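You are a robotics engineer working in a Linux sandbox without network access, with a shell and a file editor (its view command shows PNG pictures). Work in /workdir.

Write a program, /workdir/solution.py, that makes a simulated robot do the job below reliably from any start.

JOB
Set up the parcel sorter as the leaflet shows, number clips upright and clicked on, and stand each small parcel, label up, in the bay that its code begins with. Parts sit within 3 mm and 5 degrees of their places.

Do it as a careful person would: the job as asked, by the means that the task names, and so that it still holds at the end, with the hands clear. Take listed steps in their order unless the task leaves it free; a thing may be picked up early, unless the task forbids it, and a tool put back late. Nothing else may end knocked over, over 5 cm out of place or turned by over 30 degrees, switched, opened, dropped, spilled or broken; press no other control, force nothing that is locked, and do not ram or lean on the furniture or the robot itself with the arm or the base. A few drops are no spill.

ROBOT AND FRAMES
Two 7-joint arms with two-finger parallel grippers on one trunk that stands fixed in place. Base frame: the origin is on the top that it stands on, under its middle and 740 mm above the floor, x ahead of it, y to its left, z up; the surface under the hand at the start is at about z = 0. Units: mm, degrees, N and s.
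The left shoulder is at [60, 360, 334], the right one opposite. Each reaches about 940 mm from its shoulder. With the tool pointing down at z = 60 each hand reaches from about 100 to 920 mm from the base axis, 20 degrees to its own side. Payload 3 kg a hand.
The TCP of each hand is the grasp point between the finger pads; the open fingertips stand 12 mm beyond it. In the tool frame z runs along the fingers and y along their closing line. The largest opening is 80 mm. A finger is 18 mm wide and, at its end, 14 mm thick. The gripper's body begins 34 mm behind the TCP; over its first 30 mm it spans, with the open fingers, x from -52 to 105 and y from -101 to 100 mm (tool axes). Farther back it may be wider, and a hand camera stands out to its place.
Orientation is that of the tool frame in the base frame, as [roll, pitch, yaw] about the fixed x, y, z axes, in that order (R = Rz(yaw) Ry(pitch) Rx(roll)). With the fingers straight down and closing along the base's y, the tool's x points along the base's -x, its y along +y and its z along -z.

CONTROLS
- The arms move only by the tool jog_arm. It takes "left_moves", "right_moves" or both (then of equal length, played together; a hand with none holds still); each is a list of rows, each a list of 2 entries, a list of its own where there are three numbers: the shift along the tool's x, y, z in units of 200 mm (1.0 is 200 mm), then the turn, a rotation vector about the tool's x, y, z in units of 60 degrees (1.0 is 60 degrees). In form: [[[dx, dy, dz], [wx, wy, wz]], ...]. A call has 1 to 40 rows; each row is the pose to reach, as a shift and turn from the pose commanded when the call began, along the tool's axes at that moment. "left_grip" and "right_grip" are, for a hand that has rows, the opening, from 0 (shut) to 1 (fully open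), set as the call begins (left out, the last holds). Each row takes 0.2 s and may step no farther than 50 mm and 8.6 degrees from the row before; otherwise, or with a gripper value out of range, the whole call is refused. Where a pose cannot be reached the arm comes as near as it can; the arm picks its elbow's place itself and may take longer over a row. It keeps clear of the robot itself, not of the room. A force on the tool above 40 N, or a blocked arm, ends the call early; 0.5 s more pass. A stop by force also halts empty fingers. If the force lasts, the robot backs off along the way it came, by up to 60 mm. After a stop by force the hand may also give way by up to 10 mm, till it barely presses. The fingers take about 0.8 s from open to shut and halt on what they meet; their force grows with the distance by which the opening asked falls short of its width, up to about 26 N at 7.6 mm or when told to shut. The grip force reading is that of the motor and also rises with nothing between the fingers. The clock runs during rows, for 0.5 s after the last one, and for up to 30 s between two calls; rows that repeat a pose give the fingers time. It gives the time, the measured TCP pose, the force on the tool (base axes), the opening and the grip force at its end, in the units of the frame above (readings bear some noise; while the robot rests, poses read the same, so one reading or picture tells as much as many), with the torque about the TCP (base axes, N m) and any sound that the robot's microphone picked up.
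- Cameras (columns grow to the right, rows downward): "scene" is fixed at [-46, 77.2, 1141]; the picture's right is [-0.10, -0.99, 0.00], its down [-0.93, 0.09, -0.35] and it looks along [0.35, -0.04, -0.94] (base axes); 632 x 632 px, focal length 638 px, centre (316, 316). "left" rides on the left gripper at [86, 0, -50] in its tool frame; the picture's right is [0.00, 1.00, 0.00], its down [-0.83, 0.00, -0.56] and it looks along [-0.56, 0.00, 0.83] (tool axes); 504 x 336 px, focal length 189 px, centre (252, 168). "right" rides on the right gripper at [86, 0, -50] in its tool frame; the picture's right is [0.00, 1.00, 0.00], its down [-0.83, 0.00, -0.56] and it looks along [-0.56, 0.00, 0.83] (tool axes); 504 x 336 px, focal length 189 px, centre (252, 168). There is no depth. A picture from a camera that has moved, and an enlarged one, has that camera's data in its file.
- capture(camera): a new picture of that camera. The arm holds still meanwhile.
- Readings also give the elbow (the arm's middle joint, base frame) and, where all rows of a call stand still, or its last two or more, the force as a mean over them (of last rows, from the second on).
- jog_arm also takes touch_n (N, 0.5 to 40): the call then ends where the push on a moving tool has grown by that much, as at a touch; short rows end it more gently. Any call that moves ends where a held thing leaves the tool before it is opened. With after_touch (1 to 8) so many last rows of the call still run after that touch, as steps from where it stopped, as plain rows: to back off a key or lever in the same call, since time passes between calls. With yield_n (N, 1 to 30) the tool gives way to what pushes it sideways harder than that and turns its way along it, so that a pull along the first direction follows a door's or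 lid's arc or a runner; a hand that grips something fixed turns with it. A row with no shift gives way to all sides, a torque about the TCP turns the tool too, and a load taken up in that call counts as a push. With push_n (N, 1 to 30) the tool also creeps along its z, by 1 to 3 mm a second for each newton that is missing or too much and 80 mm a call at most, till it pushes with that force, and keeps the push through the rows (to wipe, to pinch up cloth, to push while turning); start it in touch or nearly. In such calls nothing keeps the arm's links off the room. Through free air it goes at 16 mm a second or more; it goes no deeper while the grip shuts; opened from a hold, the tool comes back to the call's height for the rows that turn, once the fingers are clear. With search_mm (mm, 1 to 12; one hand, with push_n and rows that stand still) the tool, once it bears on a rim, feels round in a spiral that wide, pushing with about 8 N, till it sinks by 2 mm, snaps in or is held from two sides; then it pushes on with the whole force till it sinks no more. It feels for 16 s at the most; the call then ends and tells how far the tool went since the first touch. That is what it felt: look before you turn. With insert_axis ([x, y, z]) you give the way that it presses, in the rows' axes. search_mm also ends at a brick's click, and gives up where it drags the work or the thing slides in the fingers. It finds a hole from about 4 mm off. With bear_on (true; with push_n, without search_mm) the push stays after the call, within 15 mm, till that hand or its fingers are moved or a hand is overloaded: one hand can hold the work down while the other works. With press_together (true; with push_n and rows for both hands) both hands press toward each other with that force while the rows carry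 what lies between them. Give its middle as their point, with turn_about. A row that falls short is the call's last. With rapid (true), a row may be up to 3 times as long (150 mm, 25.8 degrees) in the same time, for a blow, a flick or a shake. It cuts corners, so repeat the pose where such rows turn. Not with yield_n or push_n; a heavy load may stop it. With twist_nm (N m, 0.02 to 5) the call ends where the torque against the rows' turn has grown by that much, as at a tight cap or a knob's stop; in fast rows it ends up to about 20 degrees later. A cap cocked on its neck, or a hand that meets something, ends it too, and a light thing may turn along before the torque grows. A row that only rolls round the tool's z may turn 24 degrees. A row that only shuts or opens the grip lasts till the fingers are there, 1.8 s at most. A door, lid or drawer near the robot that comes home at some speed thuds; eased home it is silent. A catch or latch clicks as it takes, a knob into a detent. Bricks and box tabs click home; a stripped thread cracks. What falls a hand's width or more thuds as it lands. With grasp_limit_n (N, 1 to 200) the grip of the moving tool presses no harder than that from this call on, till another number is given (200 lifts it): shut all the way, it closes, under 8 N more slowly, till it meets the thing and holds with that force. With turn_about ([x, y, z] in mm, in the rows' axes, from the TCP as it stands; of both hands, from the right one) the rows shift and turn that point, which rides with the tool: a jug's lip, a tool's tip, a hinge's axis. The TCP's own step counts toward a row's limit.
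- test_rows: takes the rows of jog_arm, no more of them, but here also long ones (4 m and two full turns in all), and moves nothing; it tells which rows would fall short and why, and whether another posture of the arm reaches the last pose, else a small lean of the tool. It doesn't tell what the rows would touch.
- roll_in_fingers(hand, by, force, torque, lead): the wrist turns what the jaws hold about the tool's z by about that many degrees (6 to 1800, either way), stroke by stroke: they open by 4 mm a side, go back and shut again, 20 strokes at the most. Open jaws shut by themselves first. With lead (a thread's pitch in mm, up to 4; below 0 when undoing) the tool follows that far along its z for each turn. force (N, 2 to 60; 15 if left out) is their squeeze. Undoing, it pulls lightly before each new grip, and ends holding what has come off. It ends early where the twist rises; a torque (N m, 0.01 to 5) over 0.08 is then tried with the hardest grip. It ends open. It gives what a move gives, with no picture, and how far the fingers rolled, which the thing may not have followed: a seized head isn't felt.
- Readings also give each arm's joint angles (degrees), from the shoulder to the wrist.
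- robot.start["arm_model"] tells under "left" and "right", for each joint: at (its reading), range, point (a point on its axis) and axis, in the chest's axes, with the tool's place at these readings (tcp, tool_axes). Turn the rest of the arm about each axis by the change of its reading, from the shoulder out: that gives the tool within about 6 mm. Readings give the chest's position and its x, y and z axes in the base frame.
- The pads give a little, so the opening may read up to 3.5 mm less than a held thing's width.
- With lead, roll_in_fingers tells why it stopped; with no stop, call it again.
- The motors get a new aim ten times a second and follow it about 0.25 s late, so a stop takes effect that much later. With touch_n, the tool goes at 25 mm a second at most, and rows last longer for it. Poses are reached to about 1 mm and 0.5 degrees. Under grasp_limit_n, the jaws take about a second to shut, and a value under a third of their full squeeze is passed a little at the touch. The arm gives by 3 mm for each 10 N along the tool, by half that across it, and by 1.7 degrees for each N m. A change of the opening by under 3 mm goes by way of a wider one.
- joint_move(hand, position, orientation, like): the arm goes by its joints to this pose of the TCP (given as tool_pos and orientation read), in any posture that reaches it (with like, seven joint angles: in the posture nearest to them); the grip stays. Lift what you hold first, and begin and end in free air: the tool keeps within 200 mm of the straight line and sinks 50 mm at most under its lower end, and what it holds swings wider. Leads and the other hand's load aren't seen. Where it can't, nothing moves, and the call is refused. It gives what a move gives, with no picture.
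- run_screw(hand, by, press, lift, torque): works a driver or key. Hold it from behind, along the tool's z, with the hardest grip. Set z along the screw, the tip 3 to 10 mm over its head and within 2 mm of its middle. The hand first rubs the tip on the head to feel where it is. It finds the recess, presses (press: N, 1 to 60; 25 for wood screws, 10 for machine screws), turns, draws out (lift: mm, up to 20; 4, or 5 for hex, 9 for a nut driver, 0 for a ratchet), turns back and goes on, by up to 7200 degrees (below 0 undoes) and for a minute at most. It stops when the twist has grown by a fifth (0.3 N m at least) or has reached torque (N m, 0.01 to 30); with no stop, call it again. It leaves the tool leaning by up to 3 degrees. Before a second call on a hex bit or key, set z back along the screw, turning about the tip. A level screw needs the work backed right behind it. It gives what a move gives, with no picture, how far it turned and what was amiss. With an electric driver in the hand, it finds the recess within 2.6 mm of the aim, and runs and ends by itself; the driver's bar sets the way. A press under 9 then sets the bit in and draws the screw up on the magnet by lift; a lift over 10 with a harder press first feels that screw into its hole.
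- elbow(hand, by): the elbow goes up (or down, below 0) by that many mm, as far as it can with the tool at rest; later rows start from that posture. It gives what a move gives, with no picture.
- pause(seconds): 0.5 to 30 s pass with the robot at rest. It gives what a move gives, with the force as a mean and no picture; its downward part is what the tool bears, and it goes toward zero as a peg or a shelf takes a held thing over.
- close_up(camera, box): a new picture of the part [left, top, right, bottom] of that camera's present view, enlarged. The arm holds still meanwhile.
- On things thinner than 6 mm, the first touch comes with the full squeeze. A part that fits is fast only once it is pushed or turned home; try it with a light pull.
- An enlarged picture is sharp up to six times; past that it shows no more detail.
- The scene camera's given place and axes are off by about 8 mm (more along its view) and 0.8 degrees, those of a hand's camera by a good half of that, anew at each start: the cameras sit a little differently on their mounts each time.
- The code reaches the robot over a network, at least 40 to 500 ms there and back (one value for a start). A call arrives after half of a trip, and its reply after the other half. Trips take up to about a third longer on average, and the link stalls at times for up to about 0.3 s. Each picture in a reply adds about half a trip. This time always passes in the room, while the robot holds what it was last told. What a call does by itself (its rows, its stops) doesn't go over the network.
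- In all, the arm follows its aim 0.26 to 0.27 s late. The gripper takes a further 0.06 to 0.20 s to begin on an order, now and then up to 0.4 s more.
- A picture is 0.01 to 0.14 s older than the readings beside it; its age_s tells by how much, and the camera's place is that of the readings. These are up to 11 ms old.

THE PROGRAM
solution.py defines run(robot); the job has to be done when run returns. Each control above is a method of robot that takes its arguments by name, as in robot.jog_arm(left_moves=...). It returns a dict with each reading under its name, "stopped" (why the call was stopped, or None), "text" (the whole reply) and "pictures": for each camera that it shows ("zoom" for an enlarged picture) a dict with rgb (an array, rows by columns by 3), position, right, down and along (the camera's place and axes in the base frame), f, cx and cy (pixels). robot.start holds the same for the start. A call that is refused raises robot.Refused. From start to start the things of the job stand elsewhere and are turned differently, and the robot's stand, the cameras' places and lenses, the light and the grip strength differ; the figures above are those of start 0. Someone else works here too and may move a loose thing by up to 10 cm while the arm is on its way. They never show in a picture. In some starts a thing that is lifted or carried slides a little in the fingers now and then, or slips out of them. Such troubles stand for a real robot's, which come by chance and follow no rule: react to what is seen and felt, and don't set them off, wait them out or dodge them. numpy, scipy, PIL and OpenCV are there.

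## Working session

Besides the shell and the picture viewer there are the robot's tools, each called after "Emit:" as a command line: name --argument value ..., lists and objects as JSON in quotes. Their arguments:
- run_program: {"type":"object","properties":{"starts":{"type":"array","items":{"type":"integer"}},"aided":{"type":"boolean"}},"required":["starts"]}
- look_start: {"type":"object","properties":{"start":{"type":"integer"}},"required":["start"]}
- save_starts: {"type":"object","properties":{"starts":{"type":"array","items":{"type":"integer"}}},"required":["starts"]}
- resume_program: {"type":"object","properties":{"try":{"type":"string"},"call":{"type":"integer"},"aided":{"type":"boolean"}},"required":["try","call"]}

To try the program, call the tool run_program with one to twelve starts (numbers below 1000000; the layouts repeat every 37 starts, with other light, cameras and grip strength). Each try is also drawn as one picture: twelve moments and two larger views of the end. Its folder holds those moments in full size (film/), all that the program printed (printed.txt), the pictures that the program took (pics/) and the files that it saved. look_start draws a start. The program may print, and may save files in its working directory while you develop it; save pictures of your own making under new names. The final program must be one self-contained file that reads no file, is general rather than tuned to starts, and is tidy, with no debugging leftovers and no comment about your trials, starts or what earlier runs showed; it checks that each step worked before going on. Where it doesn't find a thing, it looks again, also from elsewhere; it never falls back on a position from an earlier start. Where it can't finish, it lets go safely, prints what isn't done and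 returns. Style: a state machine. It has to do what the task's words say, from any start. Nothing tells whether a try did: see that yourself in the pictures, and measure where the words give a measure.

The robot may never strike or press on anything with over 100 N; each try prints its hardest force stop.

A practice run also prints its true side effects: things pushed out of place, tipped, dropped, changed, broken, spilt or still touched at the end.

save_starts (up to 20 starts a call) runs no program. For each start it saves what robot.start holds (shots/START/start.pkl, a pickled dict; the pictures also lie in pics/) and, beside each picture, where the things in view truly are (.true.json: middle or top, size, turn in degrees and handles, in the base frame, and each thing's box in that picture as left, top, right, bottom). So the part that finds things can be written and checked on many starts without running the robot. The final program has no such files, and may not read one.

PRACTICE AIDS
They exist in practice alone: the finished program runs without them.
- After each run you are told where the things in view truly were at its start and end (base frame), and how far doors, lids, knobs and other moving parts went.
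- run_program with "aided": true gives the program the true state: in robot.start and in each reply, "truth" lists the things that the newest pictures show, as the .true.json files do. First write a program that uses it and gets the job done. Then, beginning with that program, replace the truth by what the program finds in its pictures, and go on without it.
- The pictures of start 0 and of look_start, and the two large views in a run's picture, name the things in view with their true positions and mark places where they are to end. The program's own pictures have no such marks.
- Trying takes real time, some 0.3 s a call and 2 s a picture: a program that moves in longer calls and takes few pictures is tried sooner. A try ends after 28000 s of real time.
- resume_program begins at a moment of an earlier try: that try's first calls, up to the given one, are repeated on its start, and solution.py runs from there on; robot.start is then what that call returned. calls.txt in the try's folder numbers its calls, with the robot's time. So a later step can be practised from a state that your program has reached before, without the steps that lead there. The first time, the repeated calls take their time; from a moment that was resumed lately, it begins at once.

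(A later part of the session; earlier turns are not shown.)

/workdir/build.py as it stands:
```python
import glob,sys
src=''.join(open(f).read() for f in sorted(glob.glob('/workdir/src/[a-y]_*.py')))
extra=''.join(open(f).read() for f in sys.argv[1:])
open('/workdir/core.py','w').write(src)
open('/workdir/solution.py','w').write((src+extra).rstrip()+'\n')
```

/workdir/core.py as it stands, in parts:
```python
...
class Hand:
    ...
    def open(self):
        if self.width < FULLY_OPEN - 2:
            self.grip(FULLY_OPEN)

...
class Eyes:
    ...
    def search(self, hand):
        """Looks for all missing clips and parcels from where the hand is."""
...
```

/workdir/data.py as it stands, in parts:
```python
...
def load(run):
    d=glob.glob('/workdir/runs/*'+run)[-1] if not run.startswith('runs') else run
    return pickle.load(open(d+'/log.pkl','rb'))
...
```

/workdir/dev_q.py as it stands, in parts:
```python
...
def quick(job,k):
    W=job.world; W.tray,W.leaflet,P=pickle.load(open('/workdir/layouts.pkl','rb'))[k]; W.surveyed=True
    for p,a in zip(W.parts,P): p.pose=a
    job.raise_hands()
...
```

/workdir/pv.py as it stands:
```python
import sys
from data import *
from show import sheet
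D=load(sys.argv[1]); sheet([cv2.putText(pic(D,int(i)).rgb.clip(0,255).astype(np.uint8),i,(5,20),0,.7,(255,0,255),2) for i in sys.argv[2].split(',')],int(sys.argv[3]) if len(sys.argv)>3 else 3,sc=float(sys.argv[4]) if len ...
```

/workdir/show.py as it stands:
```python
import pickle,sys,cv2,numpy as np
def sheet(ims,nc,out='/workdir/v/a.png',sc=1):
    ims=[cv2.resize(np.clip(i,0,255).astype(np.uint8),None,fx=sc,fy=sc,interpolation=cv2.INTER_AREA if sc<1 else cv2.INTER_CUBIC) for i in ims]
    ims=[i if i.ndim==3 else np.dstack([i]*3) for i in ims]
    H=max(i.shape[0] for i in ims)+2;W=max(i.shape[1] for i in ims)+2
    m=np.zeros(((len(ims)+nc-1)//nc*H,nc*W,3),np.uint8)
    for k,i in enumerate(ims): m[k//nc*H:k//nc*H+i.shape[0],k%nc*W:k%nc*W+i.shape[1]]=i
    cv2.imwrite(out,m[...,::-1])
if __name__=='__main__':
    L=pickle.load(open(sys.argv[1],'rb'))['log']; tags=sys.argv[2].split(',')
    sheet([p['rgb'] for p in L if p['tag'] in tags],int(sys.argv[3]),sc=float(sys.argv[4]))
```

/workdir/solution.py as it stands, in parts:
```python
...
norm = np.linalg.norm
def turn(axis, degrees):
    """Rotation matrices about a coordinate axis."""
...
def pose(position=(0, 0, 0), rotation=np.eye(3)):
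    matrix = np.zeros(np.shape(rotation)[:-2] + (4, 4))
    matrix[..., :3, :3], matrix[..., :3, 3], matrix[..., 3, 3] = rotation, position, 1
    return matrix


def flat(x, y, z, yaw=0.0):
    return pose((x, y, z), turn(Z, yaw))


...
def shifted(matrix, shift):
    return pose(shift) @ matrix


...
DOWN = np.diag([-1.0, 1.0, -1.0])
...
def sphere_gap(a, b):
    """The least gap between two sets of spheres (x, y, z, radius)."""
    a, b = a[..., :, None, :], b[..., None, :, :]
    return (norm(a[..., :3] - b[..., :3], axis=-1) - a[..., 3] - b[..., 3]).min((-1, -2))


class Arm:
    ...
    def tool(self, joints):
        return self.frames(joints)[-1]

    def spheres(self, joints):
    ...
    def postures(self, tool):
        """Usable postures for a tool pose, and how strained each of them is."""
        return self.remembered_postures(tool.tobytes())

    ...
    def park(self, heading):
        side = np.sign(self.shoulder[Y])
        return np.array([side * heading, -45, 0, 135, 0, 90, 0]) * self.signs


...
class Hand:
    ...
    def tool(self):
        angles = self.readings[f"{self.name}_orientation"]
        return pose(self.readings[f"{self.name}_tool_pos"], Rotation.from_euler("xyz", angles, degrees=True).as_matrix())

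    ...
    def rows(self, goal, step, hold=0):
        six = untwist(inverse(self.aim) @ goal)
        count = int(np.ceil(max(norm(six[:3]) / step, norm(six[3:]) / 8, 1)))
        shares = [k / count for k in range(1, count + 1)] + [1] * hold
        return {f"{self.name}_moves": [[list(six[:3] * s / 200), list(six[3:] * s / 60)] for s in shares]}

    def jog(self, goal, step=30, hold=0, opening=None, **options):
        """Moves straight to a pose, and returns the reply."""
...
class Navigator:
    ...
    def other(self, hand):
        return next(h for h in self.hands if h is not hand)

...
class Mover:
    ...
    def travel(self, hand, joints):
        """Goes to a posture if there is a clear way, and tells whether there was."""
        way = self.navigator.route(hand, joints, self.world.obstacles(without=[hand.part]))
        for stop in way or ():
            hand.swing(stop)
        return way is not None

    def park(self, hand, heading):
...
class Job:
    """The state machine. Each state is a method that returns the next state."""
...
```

```bash
cd /workdir && ls runs/019_start138 | head -20; cat runs/019_start138/printed.txt | tail -5; ls runs/019_start138/film | head -3; grep -A1 "^confirm" runs/019_start138/trace.txt | grep -B1 -E "truth (short|long)" | cut -c1-200 | head -60; cat shots/0/pics/*scene*.true.json | head -c 2500
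```

```text
calls.txt
film
film.png
log.pkl
pics
printed.txt
solution.py
trace.txt
Setback: parcel 4 is not where it was.
Setback: parcel 4 is not where it was.
Setback: parcel 4 is not where it was.
Not done: parcel 3.
calls 1026 pics 208 t 1814.8
00_0s.png
01_52s.png
02_100s.png
confirm right short divider 1 P[296.6 188.2  22. ][ 0.  -0.   0.1] -> P[296.6 188.2  22. ][ 0.  -0.   0.1] cpu0.1
    truth short divider [296.0, 188.0, 22.0] 0.0 0 err [0.6 0.2 0. ]
--
confirm right short divider 1 P[311.3 110.6  23.8][ 0. -0.  0.] -> P[311.3 110.6  23.8][ 0. -0.  0.] cpu0.1
    truth short divider [311.0, 112.0, 24.0] 0.0 0 err [ 0.3 -1.4 -0.2]
--
confirm right short divider 2 P[296.6 226.1  22. ][0.  0.  0.1] -> None cpu0.1
    truth short divider [296.0, 226.0, 22.0] 0.0 0 err [0.6 0.1 0. ]
--
confirm right short divider 2 P[296.6 226.1  22. ][0.  0.  0.1] -> P[296.6 226.1  22. ][0.  0.  0.1] cpu0.1
    truth short divider [296.0, 226.0, 22.0] 0.0 0 err [0.6 0.1 0. ]
--
confirm right short divider 3 P[296.6 264.1  22. ][0.  0.  0.1] -> P[296.6 264.1  22. ][0.  0.  0.1] cpu0.1
    truth short divider [296.0, 264.0, 22.0] 0.0 0 err [0.6 0.1 0. ]
--
confirm right short divider 4 P[296.6 302.1  22. ][0.  0.  0.1] -> P[296.6 302.1  22. ][0.  0.  0.1] cpu0.1
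    truth short divider [296.0, 302.0, 22.0] 0.0 0 err [0.6 0.1 0. ]
--
confirm right short divider 2 P[296.6 226.1  22. ][0.  0.  0.1] -> P[296.6 226.1  22. ][0.  0.  0.1] cpu0.1
    truth short divider [296.0, 226.0, 22.0] 0.0 0 err [0.6 0.1 0. ]
--
confirm right short divider 2 P[311.3   6.6  23.8][  -0.    0. -180.] -> P[311.3   6.6  23.8][  -0.    0. -180.] cpu0.1
    truth short divider [312.0, 7.0, 24.0] 180.0 0 err [-0.7 -0.4 -0.2]
--
confirm right short divider 3 P[296.6 264.1  22. ][0.  0.  0.1] -> P[296.6 264.1  22. ][0.  0.  0.1] cpu0.1
    truth short divider [296.0, 264.0, 22.0] 0.0 0 err [0.6 0.1 0. ]
--
confirm right short divider 3 P[311.3 -97.4  23.8][ 0. -0.  0.] -> P[311.3 -97.4  23.8][ 0. -0.  0.] cpu0.1
    truth short divider [311.0, -97.0, 24.0] 0.0 0 err [ 0.3 -0.4 -0.2]
--
confirm right short divider 4 P[296.6 302.1  22. ][0.  0.  0.1] -> P[296.6 302.1  22. ][0.  0.  0.1] cpu0.1
    truth short divider [296.0, 302.0, 22.0] 0.0 0 err [0.6 0.1 0. ]
--
confirm right short divider 4 P[ 311.3 -201.4   23.8][ 0. -0.  0.] -> P[ 311.3 -201.4   23.8][ 0. -0.  0.] cpu0.1
    truth short divider [311.0, -202.0, 24.0] 0.0 0 err [ 0.3  0.6 -0.2]
--
confirm right long divider P[465.9 -45.1  22. ][-0. -0. 90.] -> P[465.9 -45.1  22. ][-0. -0. 90.] cpu0.1
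    truth long divider [466.0, -45.0, 22.0] -90.0 0 err [-0.1 -0.1  0. ]
--
confirm right long divider P[311.3 -45.4  23.8][-0. -0. 90.] -> P[312.  -40.2  23.8][-0. -0. 90.] cpu0.1
    truth long divider [312.0, -46.0, 24.0] -90.0 0 err [ 0.   5.8 -0.2]
--
confirm right long divider P[312.  -40.2  23.8][-0. -0. 90.] -> P[311.8 -46.3  23.8][-0. -0. 90.] cpu0.0
    truth long divider [312.0, -46.0, 24.0] -90.0 0 err [-0.2 -0.3 -0.2]
--
confirm right long divider P[312.  -40.2  23.8][-0. -0. 90.] -> P[312.7 -46.3  23.8][-0. -0. 90.] cpu0.1
    truth long divider [312.0, -46.0, 24.0] -90.0 0 err [ 0.7 -0.3 -0.2]
--
confirm left long divider P[312.7 -46.3  23.8][-0. -0. 90.] -> P[312.7 -46.3  23.8][-0. -0. 90.] cpu0.1
    truth long divider [312.0, -46.0, 24.0] -90.0 0 err [ 0.7 -0.3 -0.2]
--
confirm left long divider P[311.3 -45.4  23.8][  0.   0. -90.] -> P[311.3 -45.4  23.8][  0.   0. -90.] cpu0.1
    truth long divider [312.0, -46.0, 24.0] 90.0 0 err [-0.7  0.6 -0.2]
--
confirm left clip 6 P[ 234.1 -121.4   52. ][  0.   0. -90.] -> P[ 234.5 -122.3   52. ][  0.    0.  -90.5] cpu0.1
    truth short divider [311.0, -98.0, 24.0] 0.0 0 err [-76.5 -24.3  28. ]
{"time_s": 0.0, "things": [{"name": "short divider", "centre": [296.0, 402.0, 22.0], "size": [148.0, 5.0, 36.0], "yaw": 0.0, "tilt": 0, "foot_top_z": [4.0, 40.0], "box": [114, 331, 123, 416]}, {"name": "short divider", "centre": [296.0, 364.0, 22.0], "size": [148.0, 5.0, 36.0], "yaw": 0.0, "tilt": 0, "foot_top_z": [4.0, 40.0], "box": [136, 329, 144, 414]}, {"name": "short divider", "centre": [296.0, 326.0, 22.0], "size": [148.0, 5.0, 36.0], "yaw": 0.0, "tilt": 0, "foot_top_z": [4.0, 40.0], "box": [157, 327, 165, 412]}, {"name": "short divider", "centre": [296.0, 288.0, 22.0], "size": [148.0, 5.0, 36.0], "yaw": 0.0, "tilt":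 0, "foot_top_z": [4.0, 40.0], "box": [179, 325, 187, 410]}, {"name": "long divider", "centre": [466.0, 55.0, 22.0], "size": [344.0, 5.0, 36.0], "yaw": -90.0, "tilt": 0, "foot_top_z": [4.0, 40.0], "box": [212, 257, 395, 283]}, {"name": "small parcel", "centre": [451.0, -278.0, 31.0], "size": [89.0, 53.0, 62.0], "yaw": -73.0, "tilt": 0, "foot_top_z": [0.0, 62.0], "box": [449, 233, 511, 286]}, {"name": "small parcel", "centre": [568.0, -368.0, 36.0], "size": [83.0, 49.0, 72.0], "yaw": 31.0, "tilt": 0, "foot_top_z": [0.0, 72.0], "box": [487, 171, 544, 231]}, {"name": "small parcel", "centre": [278.0, -234.0, 28.0], "size": [91.0, 48.0, 55.0], "yaw": 27.0, "tilt": 0, "foot_top_z": [0.0, 55.0], "box": [445, 317, 501, 381]}, {"name": "small parcel", "centre": [314.0, -402.0, 34.0], "size": [85.0, 54.0, 68.0], "yaw": 133.0, "tilt": 0, "foot_top_z": [0.0, 68.0], "box": [530, 290, 594, 352]}, {"name": "small parcel", "centre": [145.0, -34.0, 29.0], "size": [81.0, 51.0, 58.0], "yaw": -136.0, "tilt": 0, "foot_top_z": [0.0, 58.0], "box": [344, 404, 401, 462]}, {"name": "small parcel", "centre": [192.0, -350.0, 38.0], "size": [88.0, 50.0, 76.0], "yaw": 88.0, "tilt": 0, "foot_top_z": [0.0, 76.0], "box": [515, 367, 585, 409]}, {"name": "number clip", "centre": [411.0, 386.0, 10.0], "size": [28.0, 17.0, 20.0], "yaw": -155.0, "tilt": 0, "foot_top_z": [0.0, 20.0], "box": [122, 305, 138, 324]}, {"name": "number clip", "centre": [427.0, 192.0, 10.0], "size": [28.0, 17.0, 20.0], "yaw": 115.0, "tilt": 0, "foot_top_z": [0.0, 20.0], "box": [225, 289, 242, 306]}, {"name": "number clip", "centre": [420.0, 270.0, 10.0], "size": [28.0, 17.0, 20.0], "yaw": 99.0, "tilt": 0, "foot_top_z": [0.0, 20.0], "box": [184, 297, 201, 312]}, {"name": "number clip", "centre": [538.0, 347.0, 10.0], "size": [28.0,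 17.0, 20.0], "yaw": 138.0, "tilt": 0, "foot_top_z": [0.0, 20.0], "box
```

```bash
cd /workdir && python pv.py 019_start139 31,32,33,34,35,36 3 && echo ok
```

```text
ok
```

View /workdir/v/a.png

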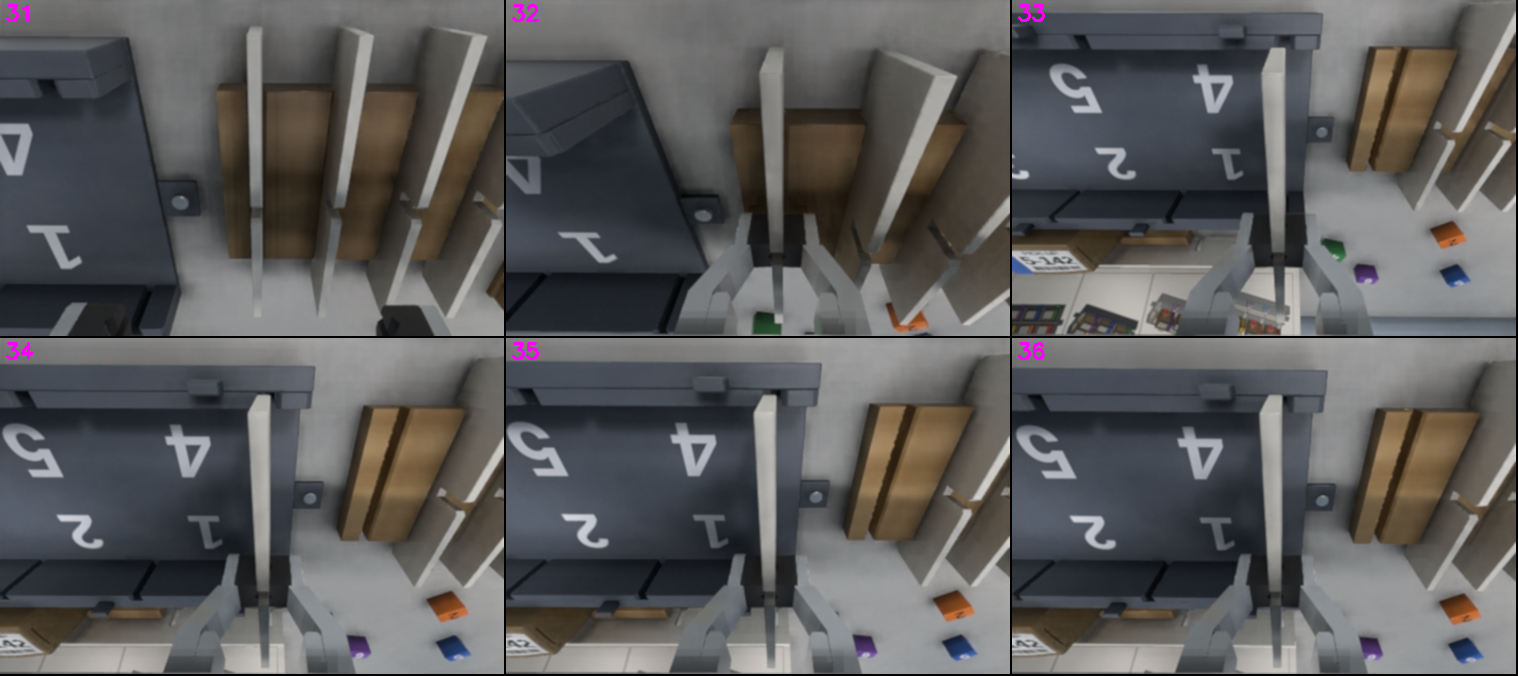

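```bash
cd /workdir && cat > t.py <<'E'
import re,sys,glob,numpy as np
for f in sorted(glob.glob(sys.argv[1]+'/trace.txt')):
    L=open(f).read().split('\n'); first=False; print(f)
    for i,l in enumerate(L):
        if l.startswith('take T'): first=True; name=l[7:24]
        if first and 'TRUE slide' in l:
            first=False; m=re.search(r'\] (\S+) (\S+) err (\[.*?\]) TRUE slide (\[.*?\]) seen (\[.*?\])',l); print('  ',name,'tilt',m[2],'err',m[3],'true',m[4],'seen',m[5])
E
python t.py 'runs/019_*'; grep -h "left the\|slip" runs/019_*/trace.txt | cut -c1-220 | head
```

```text
runs/019_start137/trace.txt
   short divider 1 r tilt 0 err [-1.  -0.6 -1. ] true [1.  0.2 0. ] seen [-2.   0.1  1.7  0.  -0.1 -0.1]
   short divider 1 r tilt 0 err [ 2.1  0.4 -0.7] true [-0.8  0.3  0.3] seen [ 1.   0.1  0.9  0.   0.8 -0. ]
   short divider 4 l tilt 0 err [ 0.8  0.6 -1.6] true [-0.8 -0.4  0. ] seen [-1.  -0.1 -2.6 -0.1 -3.9  0. ]
   short divider 4 l tilt 0 err [ 1.4  0.6 -1. ] true [-1.1 -0.1  0.3] seen [ 0.  0. -0.  0. -0. -0.]
   short divider 3 l tilt 0 err [ 0.7 -0.1 -1.2] true [-0.3 -0.2  0.2] seen [ 0.2 -0.1  1.2 -0.1 -1.5 -0.5]
   short divider 3 l tilt 0 err [ 1.1  0.5 -0.9] true [-0.5  0.4  0.5] seen [ 0.2  0.3 -0.6  0.1  1.4  0.1]
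   short divider 4 l tilt 1 err [ 1.9  1.1 -1. ] true [-0.1 -0.6  0.5] seen [-0.6 -0.  -1.7  0.  -4.   0. ]
   short divider 4 l tilt 1 err [-5.3  0.9 -1.4] true [ 0.9 -0.5  0.1] seen [ 5.7  0.4  3.  -0.  -0.8 -0.1]
   short divider 3 l tilt 0 err [-3.3  0.3 -1. ] true [0.3 0.3 0. ] seen [ 3.   0.3 -0.5 -0.1 -4.   0.2]
   short divider 4 l tilt 0 err [-0.2  0.6 -0.4] true [ 0.2 -0.1  0.3] seen [-2.4  0.4  0.8  0.  -2.7 -0.2]
   long divider righ tilt 0 err [-0.7 -0.5  0.1] true [-0.5 -0.7  0.1] seen [ 0.  0.  0.  0. -0.  0.]
   clip 1 right gras tilt 0 err [ 0.1  0.3 -0.6] true [-0.8 -0.3 -0.3] seen [-0.5 -0.2  0.3  0.2  0.3 -0.4]
   clip 2 left grasp tilt 0 err [ 0.1  1.2 -0.1] true [-0.2  0.   0.2] seen [ 1.   0.1  0.3  0.1  0.3 -0.2]
   clip 3 left grasp tilt 0 err [ 0.   0.7 -0.3] true [-0.5 -0.2 -0.2] seen [-0.1 -0.1  0.2  0.5  0.9 -0.2]
   clip 4 left grasp tilt 4 err [ 0.7  1.1 -2.5] true [6.9 0.2 2.2] seen [ 4.5  0.6  4.1 -2.5  6.4  2.2]
   clip 4 right gras tilt 0 err [-0.2  0.6 -0.4] true [-0.7  0.   0.3] seen [-0.3 -0.1  0.7  0.1  0.7 -0.2]
   clip 5 left grasp tilt 0 err [-0.5 -0.7 -0.3] true [-1.1 -0.4 -0.1] seen [-0.5  0.1  0.2  0.   0.2  0. ]
   parcel 1 left gra tilt 0 err [-0.5 -1.7  0.5] true [-0.2 -0.1 -0.1] seen [ 0.9  0.3 -0.7 -0.1  1.2 -0.3]
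   parcel 2 left gra tilt 0 err [-0.1  1.5 -0.4] true [-0.1  0.3 -0.2] seen [ 1.1  0.1  0.2 -0.4  0.5 -0.6]
   parcel 3 right gr tilt 0 err [ 2.2  1.  -0.3] true [-1.   0.4  0.1] seen [ 1.1  0.2 -0.3  0.2  0.6 -0.4]
   parcel 3 right gr tilt 0 err [-1.  -0.8  0.5] true [-0.1 -0.2 -0. ] seen [ 0.9 -0.6 -0.2  0.2  0.5  0. ]
   parcel 3 left gra tilt 0 err [-0.3  1.7  1.3] true [ 0.5  0.5 -0.4] seen [ 1.9  0.2 -1.1  0.   1.2  0. ]
   parcel 3 left gra tilt 0 err [-0.2  1.2  0.1] true [ 0.5 -0.3 -0.5] seen [ 1.7 -0.4 -0.6  0.1  0.1  0.3]
   parcel 4 left gra tilt 0 err [ 0.8 -0.   0.1] true [0.3 0.4 0.5] seen [ 0.3  0.5  0.4 -1.   0.  -0.8]
   parcel 5 left gra tilt 0 err [-1.7  2.5 -0.2] true [-1.  -0.5 -0.6] seen [ 1.6  0.2 -1.6  0.2  0.7  0.2]
   parcel 5 right gr tilt 0 err [-0.4  1.8  0.4] true [-0.6  0.5  0.2] seen [ 1.   0.2 -0.2  0.2  0.4 -0.6]
   parcel 6 right gr tilt 0 err [-0.4  1.4 -0.5] true [-1.3  0.5 -0.2] seen [ 0.   0.1  0.3 -0.   0.1  0.2]
   parcel 1 right gr tilt 0 err [ 0.3 -1.8  0.2] true [-0.4 -0.4 -0.5] seen [ 0.6 -0.5 -0.7  0.3  1.2  0.1]
runs/019_start138/trace.txt
   short divider 1 r tilt 0 err [-2.1 -0.3 -0.1] true [ 1.2  0.2 -0.1] seen [-0.1 -0.1 -0.2  0.   0.  -0.1]
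   short divider 2 r tilt 0 err [-3.3  0.1 -0.1] true [-0.3  0.2 -0.4] seen [-0.  0.  0.  0.  0.  0.]
   short divider 3 r tilt 0 err [-2.8  0.2 -0.2] true [ 0.9 -0.1 -0.4] seen [-0.5  0.2  0.4  0.  -0.2  0. ]
   short divider 4 r tilt 0 err [-2.2  0.2 -0.1] true [ 0.6 -0.3 -0.2] seen [-0.5  0.1  0.9  0.1 -0.3 -0.2]
   long divider righ tilt 1 err [-0.4 -0.5 -0.9] true [-0.5 -0.4 -0.9] seen [ 0.  0. -0.  0. -0.  0.]
   long divider left tilt 0 err [ 0.1  1.2 -0.7] true [-1.2 -0.1 -0.7] seen [ 0.  0. -0.  0.  0.  0.]
   clip 1 left grasp tilt 0 err [ 0.2  0.2 -0.1] true [0.5 0.  0.1] seen [ 0.7  0.2  0.2 -0.2 -0.1  0. ]
   clip 2 right gras tilt 0 err [ 0.  -1.9 -0.1] true [-0.8  0.5 -0. ] seen [1.  0.5 0.1 0.4 0.2 0. ]
   clip 3 left grasp tilt 0 err [0.6 0.8 0.2] true [-0.5 -0.3 -0. ] seen [ 0.1  0.3 -0.2  0.2  1.6 -0.2]
   clip 4 right gras tilt 0 err [ 0.2 -0.1 -0.3] true [-0.4 -0.1  0.3] seen [-0.5 -0.   0.6 -0.6  0.2 -0.6]
   clip 4 right gras tilt 0 err [-0.1 -1.2 -0.8] true [-0.5  0.  -0.5] seen [0.5 0.1 0.3 0.  0.6 0.2]
   clip 5 left grasp tilt 0 err [0.  0.1 0.2] true [0.3 0.2 0.4] seen [ 0.5  0.1  0.3 -0.5 -0.1 -0.1]
   clip 6 left grasp tilt 0 err [-76.5 -23.   72.5] true [23.9 76.9 72.2] seen [ 0.6  0.4 -0.3 -0.4  0.8  0.1]
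   parcel 1 right gr tilt 0 err [-0.1  1.8  0.1] true [-0.8  0.1  0.1] seen [ 1.   0.3  0.   0.7 -0.1  0.1]
   parcel 2 right gr tilt 0 err [-0.7 -2.8 -0.3] true [-0.8 -0.3 -0.2] seen [ 1.6  0.3  0.1 -0.3  0.9 -0.6]
   parcel 3 right gr tilt 0 err [ 1.  -0.6  0.1] true [-0.2 -0.  -0.3] seen [-0.4  0.2 -0.2 -0.2  2.5 -0. ]
   parcel 3 right gr tilt 0 err [ 1.5 -0.2 -0.2] true [-0.6  0.3 -1. ] seen [-0.8  0.2 -0.4  0.1  2.5  0.1]
   parcel 4 right gr tilt 0 err [-0.  -1.8  0.1] true [-1.2 -0.4  0.1] seen [ 0.5 -0.2  0.1  0.2  0.2 -0.1]
   parcel 5 left gra tilt 1 err [ 0.7 -1.5 -0.2] true [-0.9  0.6 -0.5] seen [ 0.1 -1.2 -0.4 -2.   1.  -1.5]
   parcel 6 right gr tilt 0 err [-0.7 -0.5  0.3] true [ 0.2 -0.2  0.7] seen [0.3 0.7 0.7 0.1 0.6 0.4]
   parcel 1 left gra tilt 0 err [0.1 1.1 0.4] true [ 0.7  0.1 -0.4] seen [ 1.6  0.4 -0.7  0.4  0.3 -0.1]
   parcel 2 left gra tilt 0 err [0.2 1.5 0.6] true [0.1 0.5 0.2] seen [ 1.3  0.2 -0.4 -1.1  0.6 -0.3]
   parcel 4 right gr tilt 0 err [-0.8 -1.8  0.1] true [ 3.2 -0.4 -6.1] seen [ 4.8  0.3 -6.4 -0.3  0.4  0.2]
   parcel 1 left gra tilt 0 err [0.2 0.8 0.8] true [ 0.2  0.1 -0.4] seen [ 0.9  0.6 -1.2  0.5  0.2 -0.4]
   parcel 4 right gr tilt 0 err [-0.7 -1.6  0.2] true [ 3.4 -0.4 -5.7] seen [ 4.7  0.  -5.6 -0.6  0.5  0.1]
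   parcel 4 right gr tilt 0 err [-0.1 -1.9  0.4] true [ 2.9  0.3 -5.2] seen [ 4.6  0.1 -5.2 -0.7  0.5  0.4]
runs/019_start139/trace.txt
   short divider 1 r tilt 0 err [0.9 0.5 4.8] true [ 0.5  0.5 -0.5] seen [ 0.2  0.6 -3.1  0.2 -2.8 -0.3]
   short divider 1 r tilt 1 err [ 2.2 -0.2 -0.4] true [-0.6 -0.4 -0.6] seen [-1.  -0.3  0.  -0.1 -0.  -0.2]
   short divider 2 r tilt 0 err [-0.2  0.6  3.2] true [-0.5  0.3 -0.4] seen [ 0.   0.9 -3.6  0.2 -1.6  0. ]
   short divider 2 r tilt 0 err [ 1.4  0.1 -0.1] true [-0.1 -0.3  0.2] seen [ 1.4 -0.4  0.3 -0.1 -0.7  0.2]
   short divider 3 r tilt 0 err [ 0.2 -0.1  0.1] true [-0.2 -0.1  0.1] seen [ 0.  0.  0.  0. -0.  0.]
   short divider 4 l tilt 0 err [-1.4 -0.4 -1.9] true [-0.1  0.1 -0.5] seen [ 0.4 -0.3  1.5 -0.   1.8 -0.1]
   long divider left tilt 0 err [-0.2  0.3 -0.2] true [-0.3  0.2 -0.2] seen [ 0.  0. -0.  0.  0.  0.]
   clip 1 right gras tilt 0 err [-0.1  0.   0.1] true [ 0.5 -0.  -0.1] seen [ 0.3  0.2 -0.2  0.3  0.6 -0.4]
   clip 2 left grasp tilt 0 err [-0.6  1.  -0.3] true [0.2 0.  0.1] seen [ 1.1 -0.6  0.4 -0.1  0.7 -0.1]
   clip 4 right gras tilt 0 err [-0.3  2.  -2.9] true [ 0.5 -0.4  0.4] seen [-2.7 -0.1  1.7 -0.1 -0.8  0. ]
   clip 5 left grasp tilt 0 err [-0.1  0.5  0. ] true [ 0.4 -0.3 -0.1] seen [ 0.8 -0.4 -0.1 -0.1  0.3 -0.2]
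   clip 6 left grasp tilt 0 err [-77.9 -22.6  73. ] true [22.6 77.5 73.2] seen [-0.  -0.5  0.3 -0.   0.2 -0.1]
   parcel 1 right gr tilt 0 err [ 0.4 -1.   0.7] true [-0.2 -0.1  0.7] seen [ 0.4 -0.6 -0.  -0.3  1.2 -0.4]
   parcel 2 right gr tilt 0 err [ 0.2 -1.8 -0.2] true [-0.9  0.1 -0.4] seen [ 0.5 -0.1 -0.2 -0.2  0.9 -0.1]
   parcel 3 right gr tilt 0 err [-1.  -0.8 -0.3] true [0.1 0.  0.1] seen [-0.2 -0.1  0.1 -0.1 -2.7  0.2]
   parcel 3 left gra tilt 0 err [-0.6  1.6  0.5] true [-0.4  0.1 -0.6] seen [ 1.1 -0.3 -1.1  0.5  0.3  0.2]
   parcel 4 right gr tilt 0 err [ 0.  -0.3  0. ] true [-0.   0.3 -0.3] seen [-0.1 -0.  -0.4 -0.7  0.5  0.2]
   parcel 5 left gra tilt 0 err [ 0.3 -2.3  0.4] true [-0.2 -0.2 -0.6] seen [ 1.5 -0.7 -1.2 -0.6  0.9  0.3]
   parcel 6 left gra tilt 0 err [-0.3 -0.7  0.1] true [-0.6 -0.1 -0.6] seen [-0.3  0.2 -0.4  0.1  0.6 -0.1]
   parcel 2 left gra tilt 0 err [-0.3  1.1  0.7] true [0.4 0.3 0.3] seen [ 1.2 -0.4 -0.2 -0.9  0.6 -0.3]
   parcel 2 right gr tilt 0 err [-0.  -0.6 -0.5] true [ 4.   0.1 -5.5] seen [ 4.2 -0.2 -4.9 -0.4  0.6 -0.7]
   parcel 1 right gr tilt 0 err [ 0.  -1.6  0.1] true [ 0.4 -0.4 -0. ] seen [ 1.2 -0.4 -0.1  0.1  1.2  0.2]
runs/019_start140/trace.txt
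   short divider 1 r tilt 0 err [ 1.8 -0.3 -0.1] true [ 0.2 -0.8 -0. ] seen [-0.7 -0.6  0.3 -0.1 -0.4 -0.1]
   short divider 2 r tilt 0 err [ 2.2  0.  -0.3] true [ 0.4 -0.2 -0.5] seen [ 0.   0.3  0.3  0.1 -0.5 -0.1]
   short divider 3 r tilt 1 err [ 0.1 -0.4 -1.3] true [-0.3  0.1  0.1] seen [-0.2 -0.6 -3.  -0.1 -6.4 -0.3]
   short divider 4 l tilt 0 err [-1.1 -0.8 -1.8] true [-0.4  0.1 -0.1] seen [-2.6  0.7  3.5  0.2 -2.2 -0.5]
   short divider 3 r tilt 0 err [ 2.8  0.  -0.8] true [-0.1 -0.1 -1.4] seen [ 0.2 -0.2 -3.5 -0.  -3.6 -0.2]
   short divider 4 l tilt 1 err [-2.4 -0.9  3.7] true [-2.8  1.  -1.3] seen [ 0.2  0.3 -0.1  0.1  0.4 -0.1]
   short divider 4 l tilt 1 err [ 6.5 -1.2  1.1] true [ 0.3 -0.6 -0.2] seen [ 0.3  0.  -0.  -0.  -0.2 -0.1]
   short divider 3 l tilt 0 err [-1.6 -0.5 -0.2] true [-0.2  0.3 -0.2] seen [ 1.4 -0.3 -0.  -0.1 -0.1 -0.1]
   short divider 3 l tilt 0 err [-0.   0.1  2.7] true [-0.  -0.1  2.7] seen [-0.  0.  0.  0.  0.  0.]
   long divider left tilt 0 err [-0.1 -0.8  0.1] true [0.8 0.1 0.1] seen [-0.  0.  0.  0. -0.  0.]
   clip 1 right gras tilt 0 err [-0.2  0.4 -0.6] true [ 0.7  0.1 -0.2] seen [-0.2  0.3 -0.  -0.1  1.4 -0. ]
   clip 2 right gras tilt 0 err [-0.2 -0.4  0.1] true [-0.4  0.2  0.5] seen [-0.1 -0.   0.4  0.6  1.   0.1]
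   clip 2 right gras tilt 0 err [ 0.2 -0.  -0. ] true [-0.1  0.2  0.2] seen [-0.3  0.1  0.2  0.2  0.9  0.1]
   clip 3 left grasp tilt 0 err [0.6 0.3 0.1] true [ 0.3 -0.6  1. ] seen [ 0.2  0.1  0.9  0.2  3.3 -0.1]
   clip 4 right gras tilt 0 err [-0.3  0.8 -0.3] true [ 0.3 -0.6  0.4] seen [-0.8 -0.3  0.3  0.   1.1  0.1]
   clip 5 left grasp tilt 0 err [-0.2 -1.   0.1] true [-1.  -0.4 -0.3] seen [-0.1 -0.1 -0.4  0.1  0.6  0.1]
   clip 6 left grasp tilt 0 err [   0.2 -105.3   46. ] true [104.9   0.5  45.2] seen [-0.7 -0.  -0.4  0.   0.7 -0.3]
   parcel 1 right gr tilt 0 err [-0.4 -1.6 -0.3] true [-1.3  0.1 -0.3] seen [ 0.   0.4 -0.  -0.5  1.  -0.2]
   parcel 2 right gr tilt 0 err [-0.  -1.4  0.6] true [-0.1  0.4  0.2] seen [ 0.8  0.2 -0.4 -0.4  1.1 -0.8]
   parcel 3 left gra tilt 0 err [-0.3  0.7  0.7] true [ 0.5 -0.2 -0.1] seen [ 1.1 -0.3 -0.8  0.2  0.3  0.3]
   parcel 3 left gra tilt 0 err [-0.   0.8  0.4] true [ 0.3  0.2 -0.8] seen [ 0.9  0.4 -1.2  0.3  0.4  0.3]
   parcel 3 left gra tilt 0 err [-0.5  0.9  0.9] true [0.4 0.3 0. ] seen [ 1.1  0.1 -0.9  0.5  0.4  0.2]
   parcel 4 right gr tilt 0 err [-0.1 -1.1 -0.1] true [-1.   0.4  0. ] seen [-0.1  0.2  0.1 -0.6  0.5  0.1]
   parcel 5 right gr tilt 0 err [ 0.  -1.3  0.1] true [-0.3  0.3 -0.2] seen [ 0.6 -0.2 -0.2 -0.9  1.  -0.3]
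   parcel 6 left gra tilt 0 err [-0.3  0.1  0.4] true [-0.6  0.3 -0.1] seen [-0.6 -0.2 -0.5 -0.1  0.3 -0.2]
   parcel 2 right gr tilt 0 err [-0.3 -1.6  0.3] true [-1.  -0.6  0. ] seen [ 0.3 -0.2 -0.4  0.1  0.8 -0.2]
```

```bash
cd /workdir && cat dev_q.py; cat dev_x.py | head -20; cat sim.py; grep -h REFUSED runs/*/trace.txt | sed 's/.*REFUSED//' | cut -c1-45 | sort | uniq -c; cat > t.py <<'E'
from data import *
for s in (137,138,139,140):
    D=load('019_start%d'%s); tr=D['worlds'][0][0]; T=D['pics'][-1]['truth']
    print(s,tr[:2,3])
    seen={}
    for p in D['pics'][-12:]:
        for t in p['truth']:
            c=np.array(t['centre'])-tr[:3,3]
            if abs(c[0])<90 and abs(c[1])<180: seen[(t['name'][:9],*c.round(1))]=t['yaw']
    print(sorted((k[0],float(k[1]),float(k[2]),float(k[3])) for k in seen))
E
python t.py
```

```text
import pickle
def quick(job,k):
    W=job.world; W.tray,W.leaflet,P=pickle.load(open('/workdir/layouts.pkl','rb'))[k]; W.surveyed=True
    for p,a in zip(W.parts,P): p.pose=a
    job.raise_hands()
def truth(hand,part):
    T=hand.robot.capture(camera=hand.name)['truth']
    t=min((t for t in T if ('clip' in t['name'])==(part.kind=='clip') and ('divider' in t['name'])==part.is_divider),key=lambda t:norm(t['centre']-part.pose[:3,3]))
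    part.pose=flat(*t['centre'],t['yaw']); return t['centre'],t['yaw'],t.get('tilt')


def _run_x(self):
    quick(self,23); W=self.world; N=self.mover.navigator
    def hover(h,tool):
        j,p,_=N.posture(h,[raised(tool,70),tool],W.obstacles()); self.mover.go(Viewpoint(h,0,0,j,p,0))
    L,R=self.hands
    clip=min(W.parts[5:11],key=lambda p:norm(p.pose[:2,3]-(498,433))); parcel=min(W.parts[11:],key=lambda p:norm(p.pose[:2,3]-(525,-385)))
    for h,part,moves in((R,parcel,[(6,(-80,0,0),0,0),(6,(0,-80,0),0,0),(6,(80,0,0),0,0),(5,(0,60,0),0,25),(5,(-70,0,0),0,35),(5,(70,0,0),0,35),(5,(0,-60,0),0,-25),(6,(0,0,0),40,0)]),(L,clip,[(4,(50,0,0),0,0),(4,(0,-50,0),0,0),(4,(0,50,0),0,25),(4,(-40,0,0),0,35)])):
        for k,(f,d,yaw,pitch) in enumerate(moves):
            def at(): return pose(part.pose[:3,3]+(0,0,part.size[2]/2),DOWN@turn(Y,pitch))@pose((0,0,-12))
            hover(h,at()); h.grip(80); a=truth(h,part); tool=at(); h.grip(5)
            h.jog(raised(tool,10)); h.jog(raised(tool,-4),step=3,touch_n=2)
            goal=shifted(pose(rotation=turn(Z,yaw)@h.aim[:3,:3]),h.aim[:3,3]+d)
            r=h.jog(goal,step=4,push_n=f,**({'insert_axis':list(-h.aim[2,:3])} if pitch else {})); F=h.force
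            h.jog(raised(h.tool,70)); h.grip(80); b=truth(h,part)
            print(part,f,d,yaw,pitch,a,'->',b,'F',F,bool(r['stopped']))
Job.run=_run_x
import os; os.environ['OMP_NUM_THREADS']=os.environ['OPENBLAS_NUM_THREADS']='1'
from data import *
import sys,time,multiprocessing as mp
L=pickle.load(open('layouts.pkl','rb')); D=load('016_start125'); D=dict(start=D['start'])
def mkjob(k): return jobof(dict(D,worlds=[L[k]]))
def one(k):
    job=mkjob(k); W=job.world; P=job.planner; out=[]; t0=time.time(); n=0
    for p in W.parts: p.done=p.pose is None
    while n<30:
        todo=[p for p in W.parts if not p.done]
        if not todo: break
        todo=[p for p in todo if p.step==todo[0].step]; n+=1
        part=next((p for p in todo if not P.shut_in(p,todo)),None)
        if part is None: part=P.shut_in(todo[0],todo)[0]; T=P.clear_away(part); out.append('mutual')
        else: T=P.plan(part)
        nm=lambda p:'%s%d(%d,%d)'%(p.kind[0].upper(),p.number,*p.pose[:2,3])
        if T is None: out.append('FAIL '+nm(part)); part.done=True; part.pose=part.places(W.tray)[0]; continue
        if T.cost>9 or not T.final or T.give: out.append('%s%s %s%.0f+%.0f%s'%(nm(T.part),'' if T.final else ('push' if T.grasp is None else '' if T.grasp.exact else '~')+'>(%d,%d)'%tuple(T.goal[:2,3]),T.pick.hand.name[0],T.pick.cost,T.put.cost,' g%d'%T.give if T.give else ''))
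        T.part.pose=T.goal; T.part.done=T.final
        if T.give: W.leaflet=W.leaflet@flat(T.give-8,0,0)
    return '%d [%ds] '%(k,time.time()-t0)+'; '.join(out)
if __name__=='__main__':
    with mp.Pool(2) as pool:
        for r in pool.imap(one,[int(a) for a in sys.argv[1:]] or range(37)): print(r,flush=True)
     11  it found no way there; nothing moved
      1  it found no way there; nothing moved [  -8.6
      1  it found no way there; nothing moved [  30.2
      1  it found no way there; nothing moved [  4.5 
      1  it found no way there; nothing moved [  52. 
      1  it found no way there; nothing moved [  53. 
      1  it found no way there; nothing moved [  56.2
      1  it found no way there; nothing moved [  56.8
      1  it found no way there; nothing moved [  58.9
      3  it found no way there; nothing moved [  59.5
      1  it found no way there; nothing moved [  67.6
      1  it found no way there; nothing moved [  67.7
      1  it found no way there; nothing moved [  69.5
      1  it found no way there; nothing moved [ -1.1 
      1  it found no way there; nothing moved [ -61.4
      1  it found no way there; nothing moved [ -98.6
      1  it found no way there; nothing moved [ 63.2 
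      1  it found no way there; nothing moved [ 66.7 
      1  it found no way there; nothing moved [ 67.5 
      1  it found no way there; nothing moved [ 70.  
      1  it found no way there; nothing moved [ 70.1 
      1  it found no way there; nothing moved [ 70.4 
      1  it found no way there; nothing moved [ 73.1 
      2  it found no way there; nothing moved [ 73.2 
      1  it found no way there; nothing moved [ 73.3 
      1  it found no way there; nothing moved [ 73.4 
      1  it found no way there; nothing moved [ 73.5 
      1  it found no way there; nothing moved [ 73.6 
      1  it found no way there; nothing moved [ 73.7 
      2  it found no way there; nothing moved [ 73.8 
      1  it found no way there; nothing moved [ 73.9 
     16  it found no way there; nothing moved [ 74.2 
      1  it found no way there; nothing moved [ 74.4 
      1  it found no way there; nothing moved [-10.8 
      1  it found no way there; nothing moved [-11.1 
      1  it found no way there; nothing moved [-149.3
      1  it found no way there; nothing moved [-149.4
      1  it found no way there; nothing moved [-15. -
      9  it found no way there; nothing moved [-60. -
      1  it found no way there; nothing moved [135.1 
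      1  it found no way there; nothing moved [135.2 
      1  it found no way there; nothing moved [57.3 4
      1  it found no way there; nothing moved [64.4 4
137 [260.89  55.1 ]
[('long divi', -0.9, -0.1, 24.0), ('number cl', -76.9, 27.9, 52.0), ('number cl', -76.9, 132.9, 52.0), ('number cl', 77.1, -77.1, 52.0), ('number cl', 77.1, 27.9, 52.0), ('number cl', 77.1, 132.9, 52.0), ('short div', 0.1, -52.1, 24.0), ('short div', 0.1, 157.9, 24.0), ('small par', -36.9, -2.1, 35.0), ('small par', -35.9, -105.1, 44.0), ('small par', -35.9, 104.9, 40.0), ('small par', 36.1, 104.9, 37.0), ('small par', 37.1, -105.1, 34.0), ('small par', 38.1, -1.1, 42.0)]
138 [311.27 -45.41]
[('long divi', 0.7, -0.6, 24.0), ('number cl', -77.3, 28.4, 52.0), ('number cl', -77.3, 133.4, 52.0), ('number cl', 76.7, -76.6, 52.0), ('number cl', 76.7, 28.4, 52.0), ('number cl', 76.7, 133.4, 52.0), ('short div', -0.3, -157.6, 24.0), ('short div', -0.3, -52.6, 24.0), ('short div', 0.7, 52.4, 24.0), ('short div', 0.7, 157.4, 24.0), ('small par', -37.3, 102.4, 138.0), ('small par', -37.3, 105.4, 40.0), ('small par', -37.3, 106.4, 40.0), ('small par', -36.3, -102.6, 44.0), ('small par', -36.3, 0.4, 35.0), ('small par', 36.7, -1.6, 42.0), ('small par', 36.7, 103.4, 37.0)]
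139 [ 310.83 -144.99]
[('long divi', 0.2, -0.0, 24.0), ('number cl', -76.8, 28.0, 52.0), ('number cl', -76.8, 133.0, 52.0), ('number cl', 77.2, 28.0, 52.0), ('number cl', 77.2, 133.0, 52.0), ('short div', 0.2, -158.0, 24.0), ('short div', 0.2, -53.0, 24.0), ('short div', 0.2, 53.0, 24.0), ('short div', 0.2, 157.0, 24.0), ('small par', -37.8, 104.0, 40.0), ('small par', -36.8, -103.0, 44.0), ('small par', -36.8, 3.0, 35.0), ('small par', 36.2, 1.0, 42.0), ('small par', 37.2, -105.0, 34.0), ('small par', 37.2, 106.0, 37.0)]
140 [311.01  54.81]
[('long divi', -0.0, 0.2, 24.0), ('number cl', -77.0, 28.2, 52.0), ('number cl', -77.0, 133.2, 52.0), ('number cl', 77.0, -76.8, 52.0), ('number cl', 77.0, 28.2, 52.0), ('number cl', 77.0, 133.2, 52.0), ('short div', -0.0, -156.8, 24.0), ('short div', -0.0, 53.2, 24.0), ('short div', 1.0, 158.2, 24.0), ('small par', -37.0, -104.8, 44.0), ('small par', -37.0, 1.2, 35.0), ('small par', -37.0, 106.2, 40.0), ('small par', 36.0, 2.2, 42.0), ('small par', 36.0, 105.2, 37.0), ('small par', 37.0, -104.8, 34.0), ('small par', 37.0, 0.2, 133.0)]
```

View /workdir/runs/019_start138/film.png

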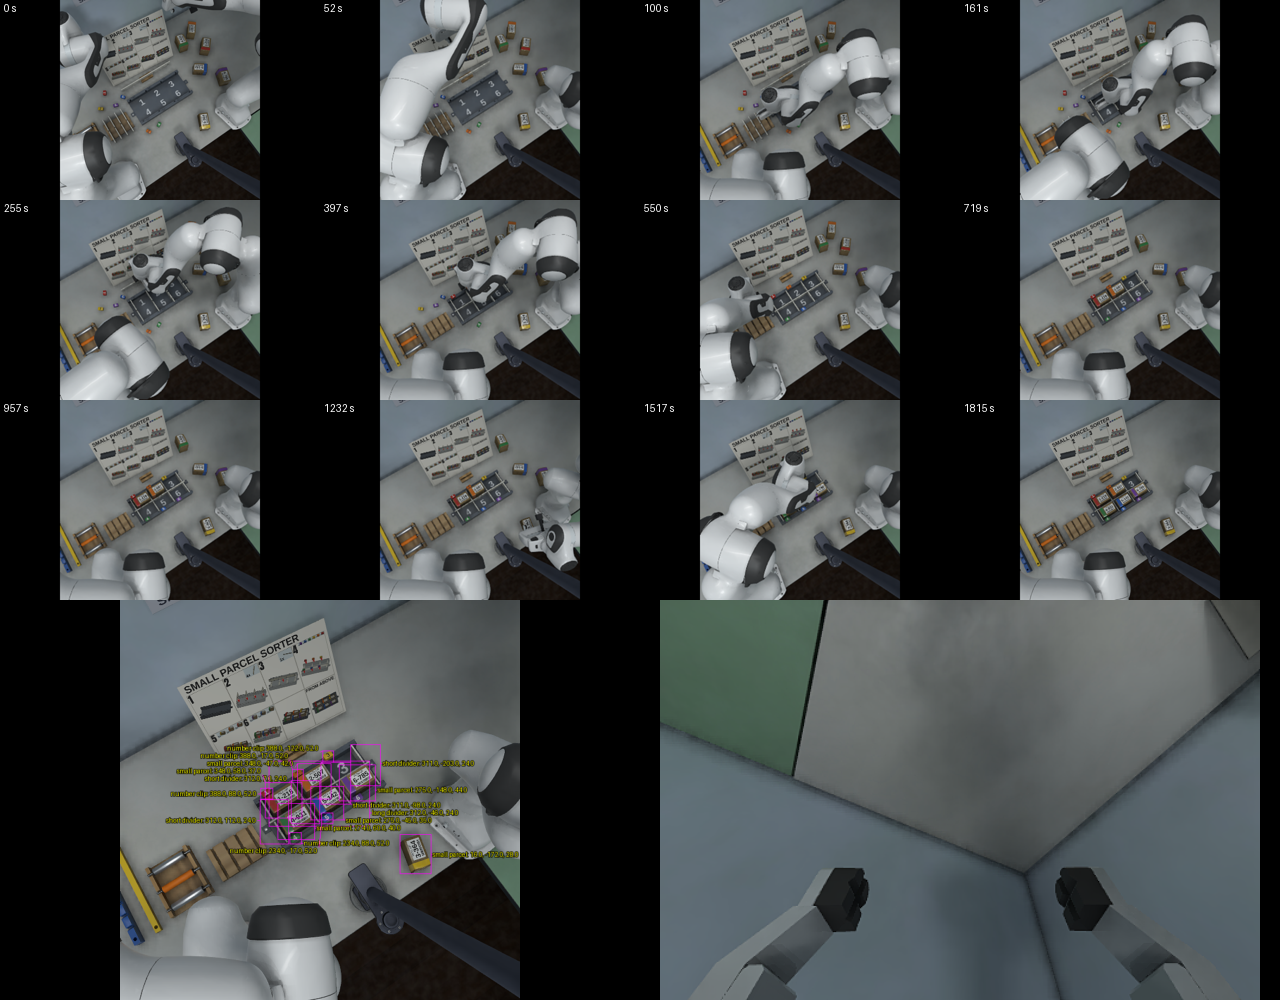

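```bash
cd /workdir && cat > dev_x.py <<'E'


def _run_x(self):
    quick(self,23); W=self.world; N=self.mover.navigator; L,R=self.hands; rec=[]; rb=L.robot
    def jm(h,j):
        g=h.arm.tool(j)
        try: r=rb.joint_move(hand=h.name,position=g[:3,3].tolist(),orientation=Rotation.from_matrix(g[:3,:3]).as_euler('xyz',degrees=True).tolist(),like=list(map(float,j)))
        except rb.Refused: return False
        h.readings.update(r); h.aim=g; return True
    def probe(h,tool,to,tag,talk=False):
        o=N.other(h); J,s=h.arm.postures(tool)
        if not len(J): return
        j=J[np.argmin(s)]
        if not self.mover.travel(h,j): print(tag,'no route'); return
        way=np.r_[to-tool[:2,3],0]; way/=norm(way); end=shifted(tool,way*330)
        t=rb.test_rows(**h.rows(end,15))
        if talk: print(t['text'][:700])
        r=h.jog(end,step=15,touch_n=None or 15) if False else h.jog(end,step=12)
        if talk: print(r['text'][:400])
        h.aim=h.tool; a=h.joints; p=h.tool[:3,3]; k=0; F=h.force
        while True:
            b=h.joints
            if jm(h,j) or k>8: break
            k+=1; h.jog(shifted(h.aim,-way*10))
        rec.append((tag,h.name,a,b,k,o.joints,r['stopped']))
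        sp=h.arm.spheres(a); so=o.arm.spheres(o.joints); sb=h.arm.spheres(b)
        print(tag,p.round(),a.round(),'other %.0f own %.0f'%(sphere_gap(sp,so),sphere_gap(sp[h.arm.TRUNK],sp[h.arm.DISTAL])),'back',k,'%.0f'%sphere_gap(sb,so),(r['stopped'] or '')[:30])
    self.mover.park(R,60)
    first=True
    for name,q in (('p100',L.arm.park(100)),('p60',L.arm.park(60)),('fold',np.array([0,-70,0,105,0,145,0.])*L.arm.signs)):
        self.mover.park(R,60)
        if name=='fold':
            self.mover.travel(L,L.arm.park(15)); print(jm(L,(L.arm.park(15)+q)/2),jm(L,q),L.joints,L.tool[:3,3])
        else: self.mover.travel(L,q)
        for z in (130,260):
            for yaw in (0,90,180,270):
                try: probe(R,flat(400,250,z,yaw)@pose(rotation=DOWN),np.array([60,360]),'%s z%d y%d'%(name,z,yaw),first); first=False
                except Setback as e: print(e)
    self.mover.park(R,60)
    for yaw in (0,90,180,270):
        for lean in (0,25):
            try: probe(R,pose((400,-560,170),turn(Z,-30)@turn(Y,lean)@turn(Z,yaw)@DOWN),np.array([60,-360]),'own y%d l%d'%(yaw,lean))
            except Setback as e: print(e)
    pickle.dump(rec,open('rec.pkl','wb'))
Job.run=_run_x
E
python build.py dev_q.py dev_x.py dev_log.py && python -c "import ast;ast.parse(open('/workdir/solution.py').read())"
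```

```text
(no output)
```

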